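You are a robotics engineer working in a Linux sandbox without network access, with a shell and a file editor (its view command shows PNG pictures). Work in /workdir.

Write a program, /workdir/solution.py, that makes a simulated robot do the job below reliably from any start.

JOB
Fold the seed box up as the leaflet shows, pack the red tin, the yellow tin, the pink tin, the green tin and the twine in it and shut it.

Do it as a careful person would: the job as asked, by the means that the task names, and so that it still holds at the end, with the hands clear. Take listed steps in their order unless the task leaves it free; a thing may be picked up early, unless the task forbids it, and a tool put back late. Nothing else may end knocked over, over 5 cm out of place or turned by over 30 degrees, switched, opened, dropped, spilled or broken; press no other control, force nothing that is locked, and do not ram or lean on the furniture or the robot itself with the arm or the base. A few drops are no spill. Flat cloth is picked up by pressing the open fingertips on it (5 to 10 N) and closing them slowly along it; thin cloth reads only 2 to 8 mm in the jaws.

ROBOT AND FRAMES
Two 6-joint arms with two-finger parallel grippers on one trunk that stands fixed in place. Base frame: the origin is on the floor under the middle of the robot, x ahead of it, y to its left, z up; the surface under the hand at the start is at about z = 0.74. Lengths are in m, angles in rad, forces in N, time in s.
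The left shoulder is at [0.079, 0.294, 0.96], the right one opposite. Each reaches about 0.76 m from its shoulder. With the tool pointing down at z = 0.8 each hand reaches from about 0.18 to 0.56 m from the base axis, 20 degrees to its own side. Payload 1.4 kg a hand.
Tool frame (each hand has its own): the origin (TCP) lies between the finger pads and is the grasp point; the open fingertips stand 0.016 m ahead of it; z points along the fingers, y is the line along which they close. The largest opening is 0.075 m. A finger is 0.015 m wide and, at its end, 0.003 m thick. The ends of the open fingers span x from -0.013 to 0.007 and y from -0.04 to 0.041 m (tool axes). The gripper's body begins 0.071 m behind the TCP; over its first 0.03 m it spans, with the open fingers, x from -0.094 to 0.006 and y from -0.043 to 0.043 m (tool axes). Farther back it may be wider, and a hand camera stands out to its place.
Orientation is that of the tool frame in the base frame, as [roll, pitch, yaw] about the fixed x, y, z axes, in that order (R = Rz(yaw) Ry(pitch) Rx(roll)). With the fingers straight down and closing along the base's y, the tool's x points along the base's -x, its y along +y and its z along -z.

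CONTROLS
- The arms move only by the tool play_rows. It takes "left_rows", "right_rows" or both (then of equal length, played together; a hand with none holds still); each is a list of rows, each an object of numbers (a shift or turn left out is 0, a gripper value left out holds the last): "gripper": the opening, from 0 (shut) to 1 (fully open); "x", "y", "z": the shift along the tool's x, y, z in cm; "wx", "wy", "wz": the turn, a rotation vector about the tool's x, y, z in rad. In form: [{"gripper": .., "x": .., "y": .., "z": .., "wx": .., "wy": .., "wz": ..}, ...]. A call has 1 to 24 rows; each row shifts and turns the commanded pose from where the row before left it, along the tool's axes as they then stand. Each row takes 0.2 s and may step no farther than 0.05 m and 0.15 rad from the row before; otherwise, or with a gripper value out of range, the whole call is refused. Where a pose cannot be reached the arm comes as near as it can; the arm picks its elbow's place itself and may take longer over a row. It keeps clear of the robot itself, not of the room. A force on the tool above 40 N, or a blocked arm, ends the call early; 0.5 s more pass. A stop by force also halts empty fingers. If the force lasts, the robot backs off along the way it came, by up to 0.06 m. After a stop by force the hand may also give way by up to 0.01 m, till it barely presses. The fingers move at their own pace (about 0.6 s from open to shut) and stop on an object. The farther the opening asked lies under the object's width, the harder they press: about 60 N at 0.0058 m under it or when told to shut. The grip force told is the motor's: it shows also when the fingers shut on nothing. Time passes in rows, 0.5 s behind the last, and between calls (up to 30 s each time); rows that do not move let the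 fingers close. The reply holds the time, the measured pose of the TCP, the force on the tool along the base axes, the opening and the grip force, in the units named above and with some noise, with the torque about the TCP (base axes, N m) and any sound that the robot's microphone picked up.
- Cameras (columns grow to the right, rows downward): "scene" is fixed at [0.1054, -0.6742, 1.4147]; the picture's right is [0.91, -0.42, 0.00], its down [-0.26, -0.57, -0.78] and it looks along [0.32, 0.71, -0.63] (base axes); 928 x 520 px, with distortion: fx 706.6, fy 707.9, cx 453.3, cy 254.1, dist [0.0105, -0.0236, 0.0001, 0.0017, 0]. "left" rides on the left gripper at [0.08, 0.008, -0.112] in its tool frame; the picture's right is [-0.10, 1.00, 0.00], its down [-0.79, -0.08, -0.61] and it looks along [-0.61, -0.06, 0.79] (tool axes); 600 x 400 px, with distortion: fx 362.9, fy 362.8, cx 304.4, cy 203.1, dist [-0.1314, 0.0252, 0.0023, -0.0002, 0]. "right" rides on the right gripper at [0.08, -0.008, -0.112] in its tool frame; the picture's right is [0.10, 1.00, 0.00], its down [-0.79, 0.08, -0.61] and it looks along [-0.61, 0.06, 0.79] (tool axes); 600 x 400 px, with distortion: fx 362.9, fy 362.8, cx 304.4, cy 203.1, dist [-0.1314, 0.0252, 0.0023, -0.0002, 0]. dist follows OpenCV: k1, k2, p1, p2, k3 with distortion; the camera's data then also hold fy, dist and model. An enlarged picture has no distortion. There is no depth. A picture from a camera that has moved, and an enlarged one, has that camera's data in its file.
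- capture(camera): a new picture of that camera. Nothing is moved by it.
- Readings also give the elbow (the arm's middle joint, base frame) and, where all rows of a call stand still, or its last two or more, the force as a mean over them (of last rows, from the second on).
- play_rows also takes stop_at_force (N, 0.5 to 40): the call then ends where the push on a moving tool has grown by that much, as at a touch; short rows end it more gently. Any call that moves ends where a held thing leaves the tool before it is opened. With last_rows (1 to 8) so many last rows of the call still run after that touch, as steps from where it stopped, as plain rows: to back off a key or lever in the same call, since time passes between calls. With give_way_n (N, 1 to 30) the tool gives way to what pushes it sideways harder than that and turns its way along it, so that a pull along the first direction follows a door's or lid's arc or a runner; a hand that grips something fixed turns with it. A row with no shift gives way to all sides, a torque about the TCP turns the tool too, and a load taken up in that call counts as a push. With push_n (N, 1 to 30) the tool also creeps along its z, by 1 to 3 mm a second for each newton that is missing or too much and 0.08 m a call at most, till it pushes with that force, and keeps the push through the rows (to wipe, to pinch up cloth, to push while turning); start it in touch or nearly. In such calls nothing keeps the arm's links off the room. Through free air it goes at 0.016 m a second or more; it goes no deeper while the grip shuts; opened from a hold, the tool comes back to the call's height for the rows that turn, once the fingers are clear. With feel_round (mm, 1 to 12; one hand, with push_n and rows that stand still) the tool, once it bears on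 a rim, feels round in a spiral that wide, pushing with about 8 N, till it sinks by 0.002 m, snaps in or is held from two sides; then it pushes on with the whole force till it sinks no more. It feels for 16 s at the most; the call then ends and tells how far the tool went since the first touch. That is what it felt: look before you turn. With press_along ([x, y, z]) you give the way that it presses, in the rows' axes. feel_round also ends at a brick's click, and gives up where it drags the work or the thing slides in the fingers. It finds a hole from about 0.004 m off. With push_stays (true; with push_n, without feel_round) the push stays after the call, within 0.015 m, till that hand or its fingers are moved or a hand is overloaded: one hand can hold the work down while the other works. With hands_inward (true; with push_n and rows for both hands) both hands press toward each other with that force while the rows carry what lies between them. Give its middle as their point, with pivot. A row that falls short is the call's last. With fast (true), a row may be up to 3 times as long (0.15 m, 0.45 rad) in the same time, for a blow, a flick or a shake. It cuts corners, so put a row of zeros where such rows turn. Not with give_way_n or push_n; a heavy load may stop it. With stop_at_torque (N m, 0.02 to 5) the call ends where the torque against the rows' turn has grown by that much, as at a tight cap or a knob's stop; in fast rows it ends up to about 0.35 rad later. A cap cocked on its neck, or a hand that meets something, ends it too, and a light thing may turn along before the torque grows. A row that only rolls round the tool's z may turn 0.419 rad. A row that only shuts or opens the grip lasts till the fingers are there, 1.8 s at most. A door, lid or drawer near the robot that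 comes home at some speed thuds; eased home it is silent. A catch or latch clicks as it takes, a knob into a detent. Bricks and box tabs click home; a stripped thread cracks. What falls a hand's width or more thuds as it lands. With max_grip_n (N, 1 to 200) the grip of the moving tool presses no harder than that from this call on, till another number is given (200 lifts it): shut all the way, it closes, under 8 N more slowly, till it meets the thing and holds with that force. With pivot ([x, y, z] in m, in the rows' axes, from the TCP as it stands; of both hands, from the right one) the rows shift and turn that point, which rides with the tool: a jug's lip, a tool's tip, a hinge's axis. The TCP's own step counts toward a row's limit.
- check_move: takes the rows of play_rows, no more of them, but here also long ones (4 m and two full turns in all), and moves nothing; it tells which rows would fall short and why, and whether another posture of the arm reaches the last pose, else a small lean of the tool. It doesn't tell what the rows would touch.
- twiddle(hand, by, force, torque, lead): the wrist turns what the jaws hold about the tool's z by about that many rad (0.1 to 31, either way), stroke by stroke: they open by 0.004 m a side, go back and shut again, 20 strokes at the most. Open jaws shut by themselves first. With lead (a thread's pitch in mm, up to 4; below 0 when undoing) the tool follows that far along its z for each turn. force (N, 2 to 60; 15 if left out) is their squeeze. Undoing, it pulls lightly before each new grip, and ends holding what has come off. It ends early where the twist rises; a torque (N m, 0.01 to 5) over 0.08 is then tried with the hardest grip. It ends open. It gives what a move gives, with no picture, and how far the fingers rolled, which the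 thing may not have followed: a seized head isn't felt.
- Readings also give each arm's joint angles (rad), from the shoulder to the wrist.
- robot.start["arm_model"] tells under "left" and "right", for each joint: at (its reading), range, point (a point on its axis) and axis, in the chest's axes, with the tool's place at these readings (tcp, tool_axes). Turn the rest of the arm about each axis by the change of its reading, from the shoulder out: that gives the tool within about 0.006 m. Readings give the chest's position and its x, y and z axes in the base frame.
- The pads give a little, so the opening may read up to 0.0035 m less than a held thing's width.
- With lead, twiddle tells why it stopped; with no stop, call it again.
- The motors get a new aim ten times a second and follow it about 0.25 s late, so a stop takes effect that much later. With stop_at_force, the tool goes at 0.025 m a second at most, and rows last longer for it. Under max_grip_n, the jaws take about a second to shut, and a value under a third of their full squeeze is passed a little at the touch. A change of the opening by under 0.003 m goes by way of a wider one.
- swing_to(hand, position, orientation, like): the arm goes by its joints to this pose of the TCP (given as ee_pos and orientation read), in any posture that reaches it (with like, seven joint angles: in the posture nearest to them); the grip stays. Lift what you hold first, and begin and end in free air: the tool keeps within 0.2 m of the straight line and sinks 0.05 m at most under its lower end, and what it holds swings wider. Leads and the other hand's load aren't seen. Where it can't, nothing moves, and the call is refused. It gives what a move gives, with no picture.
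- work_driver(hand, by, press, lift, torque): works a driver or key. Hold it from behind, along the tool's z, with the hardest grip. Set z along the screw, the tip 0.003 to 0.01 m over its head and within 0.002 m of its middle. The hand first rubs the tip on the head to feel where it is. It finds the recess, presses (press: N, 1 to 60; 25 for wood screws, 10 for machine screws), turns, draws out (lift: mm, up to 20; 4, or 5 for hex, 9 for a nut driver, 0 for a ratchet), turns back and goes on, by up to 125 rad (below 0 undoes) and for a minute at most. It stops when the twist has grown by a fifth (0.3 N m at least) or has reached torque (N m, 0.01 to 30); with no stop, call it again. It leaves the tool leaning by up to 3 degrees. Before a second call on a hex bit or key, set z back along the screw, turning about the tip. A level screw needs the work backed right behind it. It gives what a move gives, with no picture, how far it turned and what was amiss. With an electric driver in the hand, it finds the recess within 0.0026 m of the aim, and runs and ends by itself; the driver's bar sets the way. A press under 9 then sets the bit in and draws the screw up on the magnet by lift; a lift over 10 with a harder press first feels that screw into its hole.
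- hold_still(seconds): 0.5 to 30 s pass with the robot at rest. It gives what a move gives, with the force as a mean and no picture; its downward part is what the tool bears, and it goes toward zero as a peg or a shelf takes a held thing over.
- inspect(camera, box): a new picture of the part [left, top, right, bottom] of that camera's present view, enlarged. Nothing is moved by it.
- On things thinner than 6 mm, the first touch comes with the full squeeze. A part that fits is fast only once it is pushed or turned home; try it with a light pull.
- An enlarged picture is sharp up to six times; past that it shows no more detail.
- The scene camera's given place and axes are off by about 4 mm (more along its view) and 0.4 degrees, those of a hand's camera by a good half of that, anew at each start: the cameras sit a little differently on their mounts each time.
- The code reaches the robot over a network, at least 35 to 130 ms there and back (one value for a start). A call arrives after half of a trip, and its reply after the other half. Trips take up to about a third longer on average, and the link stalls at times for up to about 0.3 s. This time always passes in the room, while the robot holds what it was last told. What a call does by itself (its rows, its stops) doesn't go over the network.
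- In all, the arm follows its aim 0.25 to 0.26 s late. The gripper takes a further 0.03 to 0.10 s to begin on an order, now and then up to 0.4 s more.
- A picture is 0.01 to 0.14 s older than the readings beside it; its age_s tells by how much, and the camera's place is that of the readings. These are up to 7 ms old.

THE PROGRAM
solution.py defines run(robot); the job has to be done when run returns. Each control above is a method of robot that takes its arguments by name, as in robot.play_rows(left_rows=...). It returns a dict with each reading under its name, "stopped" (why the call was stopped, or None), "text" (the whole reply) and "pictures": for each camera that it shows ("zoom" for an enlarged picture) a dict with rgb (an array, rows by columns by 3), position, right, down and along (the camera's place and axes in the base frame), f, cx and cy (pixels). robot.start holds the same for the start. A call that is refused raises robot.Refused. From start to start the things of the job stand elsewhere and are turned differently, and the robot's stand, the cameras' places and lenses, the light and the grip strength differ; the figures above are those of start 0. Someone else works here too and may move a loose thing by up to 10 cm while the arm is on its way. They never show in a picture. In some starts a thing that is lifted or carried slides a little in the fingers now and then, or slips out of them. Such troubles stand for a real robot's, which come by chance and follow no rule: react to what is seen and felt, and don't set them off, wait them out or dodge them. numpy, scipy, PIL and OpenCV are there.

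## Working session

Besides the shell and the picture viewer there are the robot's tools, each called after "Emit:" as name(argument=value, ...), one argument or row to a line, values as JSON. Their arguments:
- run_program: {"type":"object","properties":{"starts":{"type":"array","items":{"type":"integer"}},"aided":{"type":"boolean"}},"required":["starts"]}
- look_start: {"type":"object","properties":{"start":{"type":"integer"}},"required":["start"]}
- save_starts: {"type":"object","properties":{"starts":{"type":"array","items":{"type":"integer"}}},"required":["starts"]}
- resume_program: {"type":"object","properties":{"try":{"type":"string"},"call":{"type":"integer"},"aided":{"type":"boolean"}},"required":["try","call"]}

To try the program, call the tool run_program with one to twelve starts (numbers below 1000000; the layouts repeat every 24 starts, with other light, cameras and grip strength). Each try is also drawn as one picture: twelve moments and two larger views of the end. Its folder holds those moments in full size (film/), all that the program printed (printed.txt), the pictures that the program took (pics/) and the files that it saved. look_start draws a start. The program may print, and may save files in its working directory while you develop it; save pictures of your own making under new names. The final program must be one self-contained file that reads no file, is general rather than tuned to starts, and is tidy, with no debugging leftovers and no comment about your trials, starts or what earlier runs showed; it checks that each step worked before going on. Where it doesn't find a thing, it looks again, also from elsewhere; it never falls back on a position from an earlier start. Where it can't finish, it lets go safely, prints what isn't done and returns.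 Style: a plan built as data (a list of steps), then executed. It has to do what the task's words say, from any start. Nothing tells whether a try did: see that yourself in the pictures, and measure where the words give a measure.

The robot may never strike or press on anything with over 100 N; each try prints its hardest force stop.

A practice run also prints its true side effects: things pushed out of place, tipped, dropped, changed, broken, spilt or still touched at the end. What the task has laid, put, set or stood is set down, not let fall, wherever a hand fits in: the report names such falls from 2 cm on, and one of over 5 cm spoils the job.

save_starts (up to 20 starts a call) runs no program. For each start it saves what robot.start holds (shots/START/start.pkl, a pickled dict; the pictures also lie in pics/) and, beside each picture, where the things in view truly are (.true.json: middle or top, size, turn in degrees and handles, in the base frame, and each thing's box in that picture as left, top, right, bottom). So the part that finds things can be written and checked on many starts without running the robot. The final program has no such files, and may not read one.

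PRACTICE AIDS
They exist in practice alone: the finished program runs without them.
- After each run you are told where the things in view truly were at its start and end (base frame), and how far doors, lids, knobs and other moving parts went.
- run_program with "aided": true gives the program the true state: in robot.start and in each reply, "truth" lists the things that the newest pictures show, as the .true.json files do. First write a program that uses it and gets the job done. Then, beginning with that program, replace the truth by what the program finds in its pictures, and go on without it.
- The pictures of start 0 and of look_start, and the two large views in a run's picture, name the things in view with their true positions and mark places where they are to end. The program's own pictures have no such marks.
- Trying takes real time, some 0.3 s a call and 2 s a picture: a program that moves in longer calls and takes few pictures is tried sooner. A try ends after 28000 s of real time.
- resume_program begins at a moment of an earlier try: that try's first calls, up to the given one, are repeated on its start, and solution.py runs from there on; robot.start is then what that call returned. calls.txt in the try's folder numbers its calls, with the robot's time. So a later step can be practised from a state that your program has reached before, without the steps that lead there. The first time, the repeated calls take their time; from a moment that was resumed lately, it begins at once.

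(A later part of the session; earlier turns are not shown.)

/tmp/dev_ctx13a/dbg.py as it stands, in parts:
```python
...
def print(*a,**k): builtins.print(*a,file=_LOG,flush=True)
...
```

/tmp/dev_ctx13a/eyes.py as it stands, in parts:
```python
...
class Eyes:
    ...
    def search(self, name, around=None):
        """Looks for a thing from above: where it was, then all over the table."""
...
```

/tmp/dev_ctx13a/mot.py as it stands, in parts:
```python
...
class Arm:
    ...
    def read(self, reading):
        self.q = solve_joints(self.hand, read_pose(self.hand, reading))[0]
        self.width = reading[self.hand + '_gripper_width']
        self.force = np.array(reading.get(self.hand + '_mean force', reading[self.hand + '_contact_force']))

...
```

Emit:
run_program(
  starts=[33,27,30],
  aided=true,
)

```text
start 33: the program ran to its end; ended at 368 s after 200 calls; force stops 0; side effects: none; picture: runs/065_start33/film.png
truly, at the start (base frame, m): seed box middle [0.298, 0.263, 0.741], turned 177.0 degrees; red tin middle [0.622, 0.008, 0.755], turned 147.0 degrees; seed box inside top [0.298, 0.261, 0.743], turned 177.0 degrees; yellow tin middle [0.625, 0.073, 0.755], turned 164.0 degrees; pink tin middle [0.629, 0.139, 0.755], turned -179.0 degrees; green tin middle [0.633, 0.205, 0.755], turned -162.0 degrees; twine middle [0.637, 0.271, 0.756], turned 87.0 degrees; red sock middle [0.264, -0.369, 0.767]; dark wooden tray middle [0.328, -0.365, 0.76], turned -90.0 degrees; red sock middle [0.397, -0.365, 0.765]; seed box back wall middle [0.292, 0.161, 0.741], turned to -0.0 degrees (shut 90.0, open 0.0); hand towel middle [0.34, -0.167, 0.76]; seed box left side middle [0.42, 0.257, 0.741], turned to 0.0 degrees (shut 90.0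, open 0.0); seed box front wall middle [0.303, 0.365, 0.741], turned to -0.0 degrees (shut 90.0, open 0.0); seed box left back ear middle [0.414, 0.155, 0.741], turned to 0.0 degrees (shut 90.0, open 0.0); seed box right side middle [0.176, 0.269, 0.741], turned to 0.0 degrees (shut 90.0, open 0.0)
truly, at the end (base frame, m): seed box middle [0.385, 0.239, 0.742], turned 174.0 degrees; red tin middle [0.622, 0.008, 0.755], turned 147.0 degrees; seed box inside top [0.385, 0.237, 0.743], turned 174.0 degrees; yellow tin middle [0.625, 0.073, 0.755], turned 164.0 degrees; pink tin middle [0.629, 0.139, 0.755], turned -179.0 degrees; green tin middle [0.633, 0.205, 0.755], turned -162.0 degrees; twine middle [0.637, 0.271, 0.756], turned 87.0 degrees; seed box inner wall middle [0.403, 0.397, 0.742], turned to 0.1 degrees (shut 90.0, open 0.0); seed box wall top middle [0.4, 0.369, 0.742], turned to 0.1 degrees (shut 90.0, open 0.0); seed box lid middle [0.362, 0.041, 0.741], turned to 0.0 degrees (shut 90.0, open 0.0); seed box front wall middle [0.396, 0.34, 0.742], turned to -0.0 degrees (shut 90.0, open 0.0); seed box back wall middle [0.373, 0.137, 0.742], turned to -0.0 degrees (shut 90.0, open 0.0); seed box right front ear middle [0.275, 0.354, 0.742], turned to 0.1 degrees (shut 90.0, open 0.0); seed box right lid wing middle [0.251, 0.05, 0.742], turned to 0.2 degrees (shut 90.0, open 0.0); seed box left back ear middle [0.475, 0.126, 0.766], turned to -0.6 degrees (shut 90.0, open 0.0); seed box right back ear middle [0.252, 0.151, 0.742], turned to 0.8 degrees (shut 90.0, open 0.0)
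truly, parts that move: seed box back wall turns from 90 (shut) to 0 (open) degrees: -0 at the start, -0.1 to 7.5 on the way, -0 at the end; seed box left side turns from 90 (shut) to 0 (open) degrees: 0 at the start, 0 to 138.6 on the way, 77.6 at the end; seed box front wall turns from 90 (shut) to 0 (open) degrees: -0 at the start, -0.5 to 0.3 on the way, -0 at the end; seed box left back ear turns from 90 (shut) to 0 (open) degrees: 0 at the start, -5.9 to 6 on the way, -0.6 at the end; seed box right side turns from 90 (shut) to 0 (open) degrees: 0 at the start, 0 to 0.2 on the way, 0.2 at the end; seed box lid turns from 90 (shut) to 0 (open) degrees: 0 at the start, 0 to 0.4 on the way, 0 at the end; seed box left lid wing turns from 90 (shut) to 0 (open) degrees: 0 at the start, 0 to 0.2 on the way, 0.2 at the end; seed box right lid wing turns from 90 (shut) to 0 (open) degrees: 0 at the start, 0 to 0.2 on the way, 0.2 at the end

start 27: the program ran to its end; ended at 362 s after 204 calls; force stops 0; side effects: none; picture: runs/065_start27/film.png
truly, at the start (base frame, m): seed box middle [0.305, -0.009, 0.742], turned 180.0 degrees; red tin middle [0.553, -0.126, 0.755], turned 143.0 degrees; seed box inside top [0.305, -0.011, 0.743], turned 180.0 degrees; yellow tin middle [0.561, -0.061, 0.755], turned 160.0 degrees; pink tin middle [0.569, 0.005, 0.755], turned 177.0 degrees; green tin middle [0.577, 0.07, 0.755], turned -166.0 degrees; twine middle [0.585, 0.136, 0.756], turned 83.0 degrees; seed box lid middle [0.305, -0.209, 0.742], turned to 0.5 degrees (shut 90.0, open 0.0); seed box left lid wing middle [0.416, -0.212, 0.742], turned to -0.0 degrees (shut 90.0, open 0.0); seed box back wall middle [0.305, -0.112, 0.742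], turned to 0.0 degrees (shut 90.0, open 0.0); seed box left back ear middle [0.427, -0.111, 0.742], turned to 0.1 degrees (shut 90.0, open 0.0); seed box lid flap middle [0.305, -0.301, 0.743], turned to 0.1 degrees (shut 90.0, open 0.0); seed box left side middle [0.427, -0.01, 0.742], turned to -0.0 degrees (shut 90.0, open 0.0); seed box right lid wing middle [0.193, -0.212, 0.742], turned to -0.0 degrees (shut 90.0, open 0.0); seed box front wall middle [0.305, 0.093, 0.742], turned to -0.0 degrees (shut 90.0, open 0.0); seed box wall top middle [0.305, 0.122, 0.742], turned to 0.0 degrees (shut 90.0, open 0.0)
truly, at the end (base frame, m): seed box middle [0.362, 0.057, 0.742], turned -176.0 degrees; red tin middle [0.553, -0.126, 0.755], turned 143.0 degrees; seed box inside top [0.362, 0.055, 0.743], turned -176.0 degrees; yellow tin middle [0.561, -0.061, 0.755], turned 160.0 degrees; pink tin middle [0.569, 0.005, 0.755], turned 177.0 degrees; green tin middle [0.577, 0.07, 0.755], turned -166.0 degrees; twine middle [0.585, 0.136, 0.756], turned 83.0 degrees; seed box inner wall middle [0.351, 0.215, 0.747], turned to 9.7 degrees (shut 90.0, open 0.0); seed box wall top middle [0.353, 0.188, 0.742], turned to 2.3 degrees (shut 90.0, open 0.0); seed box front wall middle [0.355, 0.159, 0.742], turned to -0.7 degrees (shut 90.0, open 0.0); seed box lid middle [0.376, -0.142, 0.742], turned to 0.1 degrees (shut 90.0, open 0.0); seed box back wall middle [0.369, -0.045, 0.742], turned to 0.1 degrees (shut 90.0, open 0.0); seed box right front ear middle [0.233, 0.15, 0.742], turned to 0.2 degrees (shut 90.0, open 0.0); seed box right lid wing middle [0.266, -0.153, 0.742], turned to 0.1 degrees (shut 90.0, open 0.0); seed box left back ear middle [0.469, -0.038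, 0.767], turned to -0.6 degrees (shut 90.0, open 0.0); seed box right back ear middle [0.248, -0.054, 0.742], turned to 1.1 degrees (shut 90.0, open 0.0)
truly, parts that move: seed box lid turns from 90 (shut) to 0 (open) degrees: 0.5 at the start, 0 to 0.6 on the way, 0.1 at the end; seed box left lid wing turns from 90 (shut) to 0 (open) degrees: -0 at the start, -0 to 0.1 on the way, 0.1 at the end; seed box back wall turns from 90 (shut) to 0 (open) degrees: 0 at the start, -0.6 to 4.9 on the way, 0.1 at the end; seed box left back ear turns from 90 (shut) to 0 (open) degrees: 0.1 at the start, -7.4 to 3.4 on the way, -0.6 at the end; seed box lid flap turns from 90 (shut) to 0 (open) degrees: 0.1 at the start, 0.1 to 1.2 on the way, 1.2 at the end; seed box left side turns from 90 (shut) to 0 (open) degrees: -0 at the start, -0 to 139.6 on the way, 83.1 at the end; seed box right lid wing turns from 90 (shut) to 0 (open) degrees: -0 at the start, -0 to 0.1 on the way, 0.1 at the end; seed box front wall turns from 90 (shut) to 0 (open) degrees: -0 at the start, -0.8 to 0.2 on the way, -0.7 at the end

start 30: the program ran to its end; ended at 328 s after 179 calls; force stops 0; side effects: none; picture: runs/065_start30/film.png
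truly, at the start (base frame, m): seed box middle [0.344, 0.137, 0.741], turned 157.0 degrees; red tin middle [0.546, -0.117, 0.755], turned 145.0 degrees; seed box inside top [0.343, 0.136, 0.743], turned 157.0 degrees; yellow tin middle [0.552, -0.051, 0.755], turned 162.0 degrees; pink tin middle [0.557, 0.014, 0.755], turned 179.0 degrees; green tin middle [0.563, 0.08, 0.755], turned -164.0 degrees; twine middle [0.569, 0.146, 0.756], turned 85.0 degrees; seed box left lid wing middle [0.366, -0.093, 0.741], turned to 0.0 degrees (shut 90.0, open 0.0); seed box front wall middle [0.384, 0.231, 0.741], turned to -0.0 degrees (shut 90.0, open 0.0); seed box lid middle [0.265, -0.046, 0.741], turned to 0.0 degrees (shut 90.0, open 0.0); seed box right front ear middle [0.273, 0.28, 0.741], turned to -0.0 degrees (shut 90.0, open 0.0); seed box wall top middle [0.396, 0.258, 0.741], turned to -0.0 degrees (shut 90.0, open 0.0); seed box lid flap middle [0.228, -0.13, 0.741], turned to 0.0 degrees (shut 90.0, open 0.0); seed box inner wall middle [0.407, 0.284, 0.741], turned to -0.0 degrees (shut 90.0, open 0.0); seed box right side middle [0.232, 0.186, 0.741], turned to 0.0 degrees (shut 90.0, open 0.0); seed box left back ear middle [0.416, -0.004, 0.741], turned to 0.0 degrees (shut 90.0, open 0.0)
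truly, at the end (base frame, m): seed box middle [0.38, 0.131, 0.742], turned 175.0 degrees; red tin middle [0.546, -0.117, 0.755], turned 145.0 degrees; seed box inside top [0.38, 0.129, 0.743], turned 175.0 degrees; yellow tin middle [0.552, -0.051, 0.755], turned 162.0 degrees; pink tin middle [0.557, 0.014, 0.755], turned 179.0 degrees; green tin middle [0.563, 0.08, 0.755], turned -164.0 degrees; twine middle [0.569, 0.146, 0.756], turned 85.0 degrees; seed box inner wall middle [0.393, 0.29, 0.747], turned to 9.6 degrees (shut 90.0, open 0.0); seed box wall top middle [0.391, 0.262, 0.742], turned to 2.4 degrees (shut 90.0, open 0.0); seed box front wall middle [0.389, 0.233, 0.742], turned to -0.3 degrees (shut 90.0, open 0.0); seed box lid middle [0.365, -0.067, 0.741], turned to 0.0 degrees (shut 90.0, open 0.0); seed box back wall middle [0.372, 0.029, 0.742], turned to 0.1 degrees (shut 90.0, open 0.0); seed box right front ear middle [0.267, 0.243, 0.742], turned to 0.5 degrees (shut 90.0, open 0.0); seed box right lid wing middle [0.253, -0.062, 0.742], turned to 0.2 degrees (shut 90.0, open 0.0); seed box left back ear middle [0.472, 0.022, 0.767], turned to -0.7 degrees (shut 90.0, open 0.0); seed box right back ear middle [0.251, 0.039, 0.742], turned to 1.1 degrees (shut 90.0, open 0.0)
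truly, parts that move: seed box left lid wing turns from 90 (shut) to 0 (open) degrees: 0 at the start, 0 to 0.1 on the way, 0.1 at the end; seed box front wall turns from 90 (shut) to 0 (open) degrees: -0 at the start, -0.3 to 0.2 on the way, -0.3 at the end; seed box lid turns from 90 (shut) to 0 (open) degrees: 0 at the start, 0 to 0.1 on the way, 0 at the end; seed box right front ear turns from 90 (shut) to 0 (open) degrees: -0 at the start, -0 to 0.5 on the way, 0.5 at the end; seed box wall top turns from 90 (shut) to 0 (open) degrees: -0 at the start, -0 to 16.5 on the way, 2.4 at the end; seed box lid flap turns from 90 (shut) to 0 (open) degrees: 0 at the start, 0 to 0 on the way, 0 at the end; seed box inner wall turns from 90 (shut) to 0 (open) degrees: -0 at the start, -0.2 to 24.4 on the way, 9.6 at the end; seed box right side turns from 90 (shut) to 0 (open) degrees: 0 at the start, 0 to 0.3 on the way, 0.3 at the end
```

```bash
cd /workdir; for s in 33 27 30; do echo "## $s"; sed -n '/== 3/,$p' runs/065_start$s/log.txt | grep -v "view" | cut -c1-110 | awk '/lean/{printf " <%s>",$2; next} {printf "\n%s",$0}' | grep -vE "w7[45]\.[0-9]/[0-3] .*\| $"; done
```

```text
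## 33

== 3 probe
arrange 0.0197 ['left', -40, 1, 0] [0, -180]
look v39 err 2 2 -0 | 
[274] R -6 -177 2 e -6 3 1 w0.1/40 n 1 5 -21 | 
TRIAL A34
[283] L -39 150 -4 e 1 2 -4 w68.4/15 n 0 -6 -13 | 
[284] L -39 117 -3 e 1 2 -4 w66.7/10 n 0 -6 -13 | inner=2 top=2 <0.0>
[285] L -39 117 -2 e 1 0 -4 w66.9/9 n 0 -6 -13 | inner=4 top=4 <3.0>
[287] L -39 111 -4 e 1 -5 -6 w54.2/0 n -1 -6 -12 | top=0 inner=-0 <20.0>
[288] L -38 110 -7 e 1 -19 -8 w35.7/0 n 0 -2 -12 |  <29.0>
[294] L -39 97 -14 e 1 -32 -15 w0.0/26 n -1 0 -8 | 
[295] L -39 122 -1 e 1 -6 -3 w0.0/25 n 0 1 -5 | 
look v41 err 0 1 -1 | 
TRIAL B46
[312] L -43 150 -4 e -3 2 -4 w69.8/14 n 0 -7 -13 | 
[313] L -43 116 -3 e -3 3 -4 w68.5/9 n 0 -6 -13 | inner=2 top=2 <0.0>
[314] L -44 116 -2 e -4 2 -4 w68.1/14 n 0 -6 -13 | inner=4 top=4 <4.0>
[316] L -44 107 -5 e -4 -8 -7 w48.9/0 n 0 -5 -12 | top=0 inner=-0 <20.0>
[317] L -44 110 -7 e -4 -24 -8 w30.3/0 n 1 0 -13 |  <28.0>
[318] L -44 116 -8 e -4 -37 -10 w13.0/0 n 2 8 -16 | box 384 237 -6 <37.0>
[322] L -42 114 -12 e -2 -38 -13 w0.0/39 n 2 7 -14 | 
[324] L -41 130 -2 e -1 -22 -3 w0.0/40 n 0 5 -5 | 
look v43 err 2 0 -0 | 
TRIAL C46
[341] L -44 149 -4 e -4 1 -4 w71.8/4 n 0 -7 -13 | 
[342] L -44 113 -2 e -4 2 -4 w71.7/9 n 0 -6 -13 | inner=2 top=2 <0.0>
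[344] L -45 113 -3 e -4 2 -4 w71.6/14 n 0 -6 -13 | inner=4 top=4 <4.0>
[346] L -45 101 -6 e -5 -11 -8 w45.3/0 n 0 -4 -11 | top=1 inner=-0 <19.0>
[347] L -45 107 -7 e -5 -31 -9 w23.3/0 n 1 2 -14 |  <27.0>
[348] L -44 114 -10 e -4 -45 -11 w0.0/0 n 2 10 -17 | box 385 238 -7 <35.0>
[352] L -44 114 -10 e -4 -45 -11 w0.0/0 n 2 10 -17 | 
[353] L -43 138 -2 e -3 -22 -3 w0.0/1 n 0 4 -5 | box 385 239 -6
look v45 err 1 -1 -1 | 
-- call 200 t 368 cpu 18
## 27

== 3 probe
arrange 0.0197 ['left', -40, 1, 0] [0, -180]
look v42 err 0 1 0 | 
[326] R -3 -174 -0 e -3 6 -2 w0.0/38 n 0 4 -19 | flap=1
TRIAL A34
[335] L -40 149 -1 e 0 1 -1 w72.7/4 n 0 -6 -15 | 
[336] L -40 113 -0 e 0 2 -2 w72.5/8 n 0 -6 -15 | inner=2 top=2 <0.0>
[337] L -40 112 -0 e 0 2 -2 w72.0/14 n 0 -6 -15 | inner=4 top=4 <4.0>
[339] L -40 115 -2 e 0 4 -3 w61.6/7 n 0 -7 -14 | inner=15 top=16 <23.0>
[340] L -40 126 -1 e 0 5 -3 w51.3/6 n 0 -6 -11 | inner=22 top=18 <35.0>
[346] L -41 128 -2 e -1 7 -3 w47.1/11 n 0 -7 -10 | inner=24 top=15
[348] L -41 134 1 e -1 13 -0 w47.6/0 n -1 -2 -6 | inner=10 top=2
look v44 err -1 2 0 | 
TRIAL B46
-- call 204 t 362 cpu 8
## 30

== 3 probe
arrange 0.0197 ['left', -40, 1, 0] [0, -180]
look v37 err 1 2 1 | 
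[292] R -5 -176 -2 e -5 4 -3 w0.0/40 n 1 4 -19 | 
TRIAL A34
[301] L -36 148 -1 e 4 0 -1 w71.0/9 n 0 -6 -15 | 
[302] L -36 113 0 e 4 1 -1 w70.9/8 n 0 -6 -15 | inner=2 top=2 <-0.0>
[304] L -36 113 1 e 4 0 -1 w69.4/8 n 0 -6 -15 | inner=4 top=4 <4.0>
[305] L -36 114 -0 e 4 0 -2 w62.6/7 n 0 -6 -15 | inner=15 top=15 <21.0>
[307] L -37 122 -2 e 3 2 -3 w53.1/13 n 0 -7 -14 | inner=23 top=16 <34.0>
[312] L -37 122 -2 e 3 2 -4 w52.6/12 n 0 -7 -14 | inner=24 top=15
[314] L -37 133 2 e 3 13 1 w52.2/0 n 0 -3 -7 | inner=10 top=2 back=-0
look v39 err 1 1 1 | 
TRIAL B46
-- call 179 t 328 cpu 8
```

```bash
cd /workdir && cat > /tmp/fl2.py <<'E'
import re,glob,sys,collections
N={8:('front','top','inner'),13:('back','lid','flap'),1:('FS',),3:('NS',),10:('NW',),12:('FW',)}
S=collections.defaultdict(list)
for d in sorted(glob.glob('/workdir/runs/0[6-9][0-9]_start*')):
    if not any(a in d for a in sys.argv[1:]): continue
    L=open(d+'/log.txt').read().split('\n'); st=None; cur=collections.defaultdict(int); k=None
    for l in L:
        if l.startswith('=='): st=int(l.split()[1]); k=None
        for n,v in re.findall(r'\b(\w+)=(-?\d+)',l): cur[n]=int(v)
        if st not in N: continue
        if l.startswith('arrange'): pitch=l[l.index('['):l.index(']')].split(',')[-1]
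        if l.startswith('level'): k=[]; continue
        m=re.search(r'\] [RL] (\S+) (\S+) (\S+) .* w(\S+)/(\d+) n',l)
        if m and k is not None:
            k.append(sum(cur[n] for n in N[st]))
            if float(m[3])>=30: S[st,int(pitch)].append(f"{d[-2:].strip('t')}:{max(k)}>{k[-1]}"); k=None
for k in sorted(S): print(k,*S[k])
E
python3 /tmp/fl2.py 062 063 064
```

```text
(1, -30) 0:22>5 3:29>10
(1, -15) 1:29>8 9:26>5 24:26>8
(1, 0) 10:24>6 4:9>9 5:6>6 9:21>4 25:7>7 26:25>8 27:26>7 28:32>10 29:6>5 30:6>6 31:30>9 32:28>9 33:22>6 34:24>7 35:4>1 35:28>8 25:6>4 25:29>7 27:24>7 28:8>8 31:26>9 33:20>4 35:27>8
(1, 15) 11:26>8
(1, 30) 2:27>9 3:6>6 6:5>5 7:6>3 8:22>5 8:27>7
(3, -15) 10:34>14 6:30>10 24:31>10
(3, 0) 0:29>10 2:31>12 3:33>11 25:32>11 26:28>10 28:21>4 29:30>9 30:22>6 31:32>10 32:30>11 33:32>11 34:23>6 35:29>11 25:30>10 27:30>10 28:22>4 31:31>10 33:28>9 35:29>9
(3, 15) 11:24>7 8:27>8
(3, 30) 1:29>9 4:28>9 5:28>9 7:32>8
(8, 0) 24:30>0 24:33>4 25:31>1 25:30>1 28:5>1 28:30>0 28:30>0 28:30>0 28:29>3 29:30>0 30:29>0 30:32>0 30:29>1 32:30>1 33:28>0 33:28>0 33:27>0 33:29>0 33:31>1 34:31>3 25:38>6 27:8>0 27:39>8 28:36>5 33:8>0 33:8>0 33:31>0 33:7>0 33:8>0 33:8>0 33:9>0 33:7>0 33:7>0 33:9>0 33:8>0 33:8>0 35:31>1 35:43>12
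(8, 15) 26:33>4 31:27>-1 31:26>-1 31:30>0 31:28>0 31:30>0 31:29>0 31:28>1 35:31>0 35:23>0 35:23>0 35:23>1 35:31>0 35:30>1 31:43>10 33:37>0 33:39>0 33:37>0 33:39>0 33:39>0 33:40>0 33:40>0 33:39>0
(10, -30) 2:0>0 2:39>14 5:39>13
(10, -15) 11:10>7 3:36>14 7:13>13 26:40>16 29:37>12 35:29>16 27:10>10 31:9>1 31:44>18 35:40>15
(10, 0) 6:39>13
(10, 15) 4:36>14
(10, 30) 0:38>14 1:34>12 10:38>17 8:10>5 24:34>12 25:37>12 28:28>9 30:38>15 32:37>13 33:36>12 34:40>15 25:1>1 28:34>12
(12, -30) 0:33>12 1:9>9 10:8>5 7:32>12 8:9>5 8:32>13 24:76>76 32:12>12 31:34>13
(12, -15) 34:7>5
(12, 0) 11:8>4 2:33>12 3:9>3 5:10>10 26:8>8 29:9>9 35:35>12 27:9>8 35:69>69
(12, 30) 4:10>3 6:9>9 25:73>73 28:170>103 30:6>4 30:32>12 33:172>104 25:8>6 28:86>86
(13, 0) 26:36>15 29:8>8 32:35>14 34:37>16 35:38>13 31:32>12
(13, 15) 27:0>0 27:12>2 28:40>15
```

```bash
cd /workdir && sed -n "/arrange.*'left', -15, 1, 15/,\$p" runs/064_start33/log.txt | grep -v view | head -24 | cut -c1-120; sed -n "/== 8/,/== 9/p" runs/064_start31/log.txt | grep -v view | head -18 | cut -c1-120
```

```text
arrange -0.0014 ['left', -15, 1, 15] [0, -50]
look v72 err -1 1 0 | 
[756] R -1 -51 0 e -1 -1 -1 w0.1/40 n 0 3 -14 | 
[761] L -12 194 2 e 3 1 4 w74.3/0 n 0 0 -2 | 
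[763] L -18 182 -4 e -3 -2 -2 w74.8/2 n 0 -6 -4 | 
[764] L -21 145 -4 e -6 -2 -4 w74.6/2 n 0 -6 -14 | 
level -0.3
[765] L -21 146 -4 e -6 -2 -4 w70.8/7 n 0 -6 -14 | 
[766] L -20 111 -2 e -5 -1 -4 w70.8/7 n 0 -6 -14 | top=2
[767] L -20 111 -2 e -5 -1 -4 w69.7/10 n 0 -6 -14 | inner=3 top=5
[770] L -19 116 -3 e -4 2 -5 w57.6/5 n -1 -6 -9 | inner=14 top=16
[770] L -18 126 -3 e -3 0 -4 w50.2/14 n -1 -6 -10 | inner=19 top=18
[772] L -18 133 -0 e -3 8 -2 w50.2/0 n 0 -2 -5 | inner=0 top=-0
[774] L -11 198 49 e 4 2 4 w75.2/0 n 0 0 -2 | 
look v74 err -2 0 0 | 
[788] L -12 194 1 e 3 1 2 w75.2/0 n 0 0 -1 | 
[790] L -18 181 -3 e -3 -3 -2 w75.2/0 n 0 -6 -4 | 
[792] L -10 147 55 e 5 -16 -2 w62.2/0 n -1 0 1 | 
[794] L -10 139 76 e 5 -9 3 w45.6/0 n 0 0 -1 | 
[795] L -11 122 93 e 4 -1 3 w34.9/0 n 0 0 -1 | 
[800] L -12 180 90 e 3 2 4 w74.9/0 n 0 0 -1 | 
look v76 err -2 -0 1 | 
[812] L -19 192 -2 e -4 -1 -1 w74.9/0 n 0 0 -0 | 
[814] L -20 182 -4 e -5 -2 -2 w75.1/2 n 0 -6 -4 | 
== 8 front wall up
arrange 0.0068 ['left', 0, 1, 15] [0, -50]
look v52 err 1 1 -0 | 
[510] R -3 -50 -2 e -3 0 -4 w0.0/46 n 0 3 -15 | 
[513] L -3 194 -1 e -3 1 1 w74.9/0 n 1 0 -2 | 
[515] L -5 182 -1 e -5 -2 0 w75.1/1 n 1 -6 -5 | 
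[516] L -6 145 -1 e -6 -2 -1 w75.1/1 n 1 -5 -16 | 
level -0.5
[517] L -6 147 -1 e -6 -1 -1 w70.7/7 n 1 -6 -16 | 
[518] L -6 112 0 e -6 -1 -1 w70.7/6 n 1 -6 -16 | top=1
[520] L -6 112 0 e -6 -1 -1 w68.9/11 n 1 -6 -16 | inner=4 top=4
[522] L -4 112 -0 e -4 -3 -2 w63.6/6 n 1 -4 -13 | inner=14 top=17
[523] L -5 116 -1 e -5 -3 -3 w58.1/6 n 1 -4 -13 | inner=16 top=27
[525] L -5 130 1 e -5 11 -1 w57.2/0 n 0 -2 -7 | inner=2 top=8
[527] L -1 195 44 e -1 -1 -1 w75.0/0 n 0 0 0 | 
look v54 err 2 1 0 inner:7/2 top:1/7 | 
[540] L 3 191 -1 e 3 -1 1 w75.0/0 n 0 0 0 | 
[541] L 1 180 -1 e 1 -3 0 w75.0/0 n 0 -6 -4 | 
```

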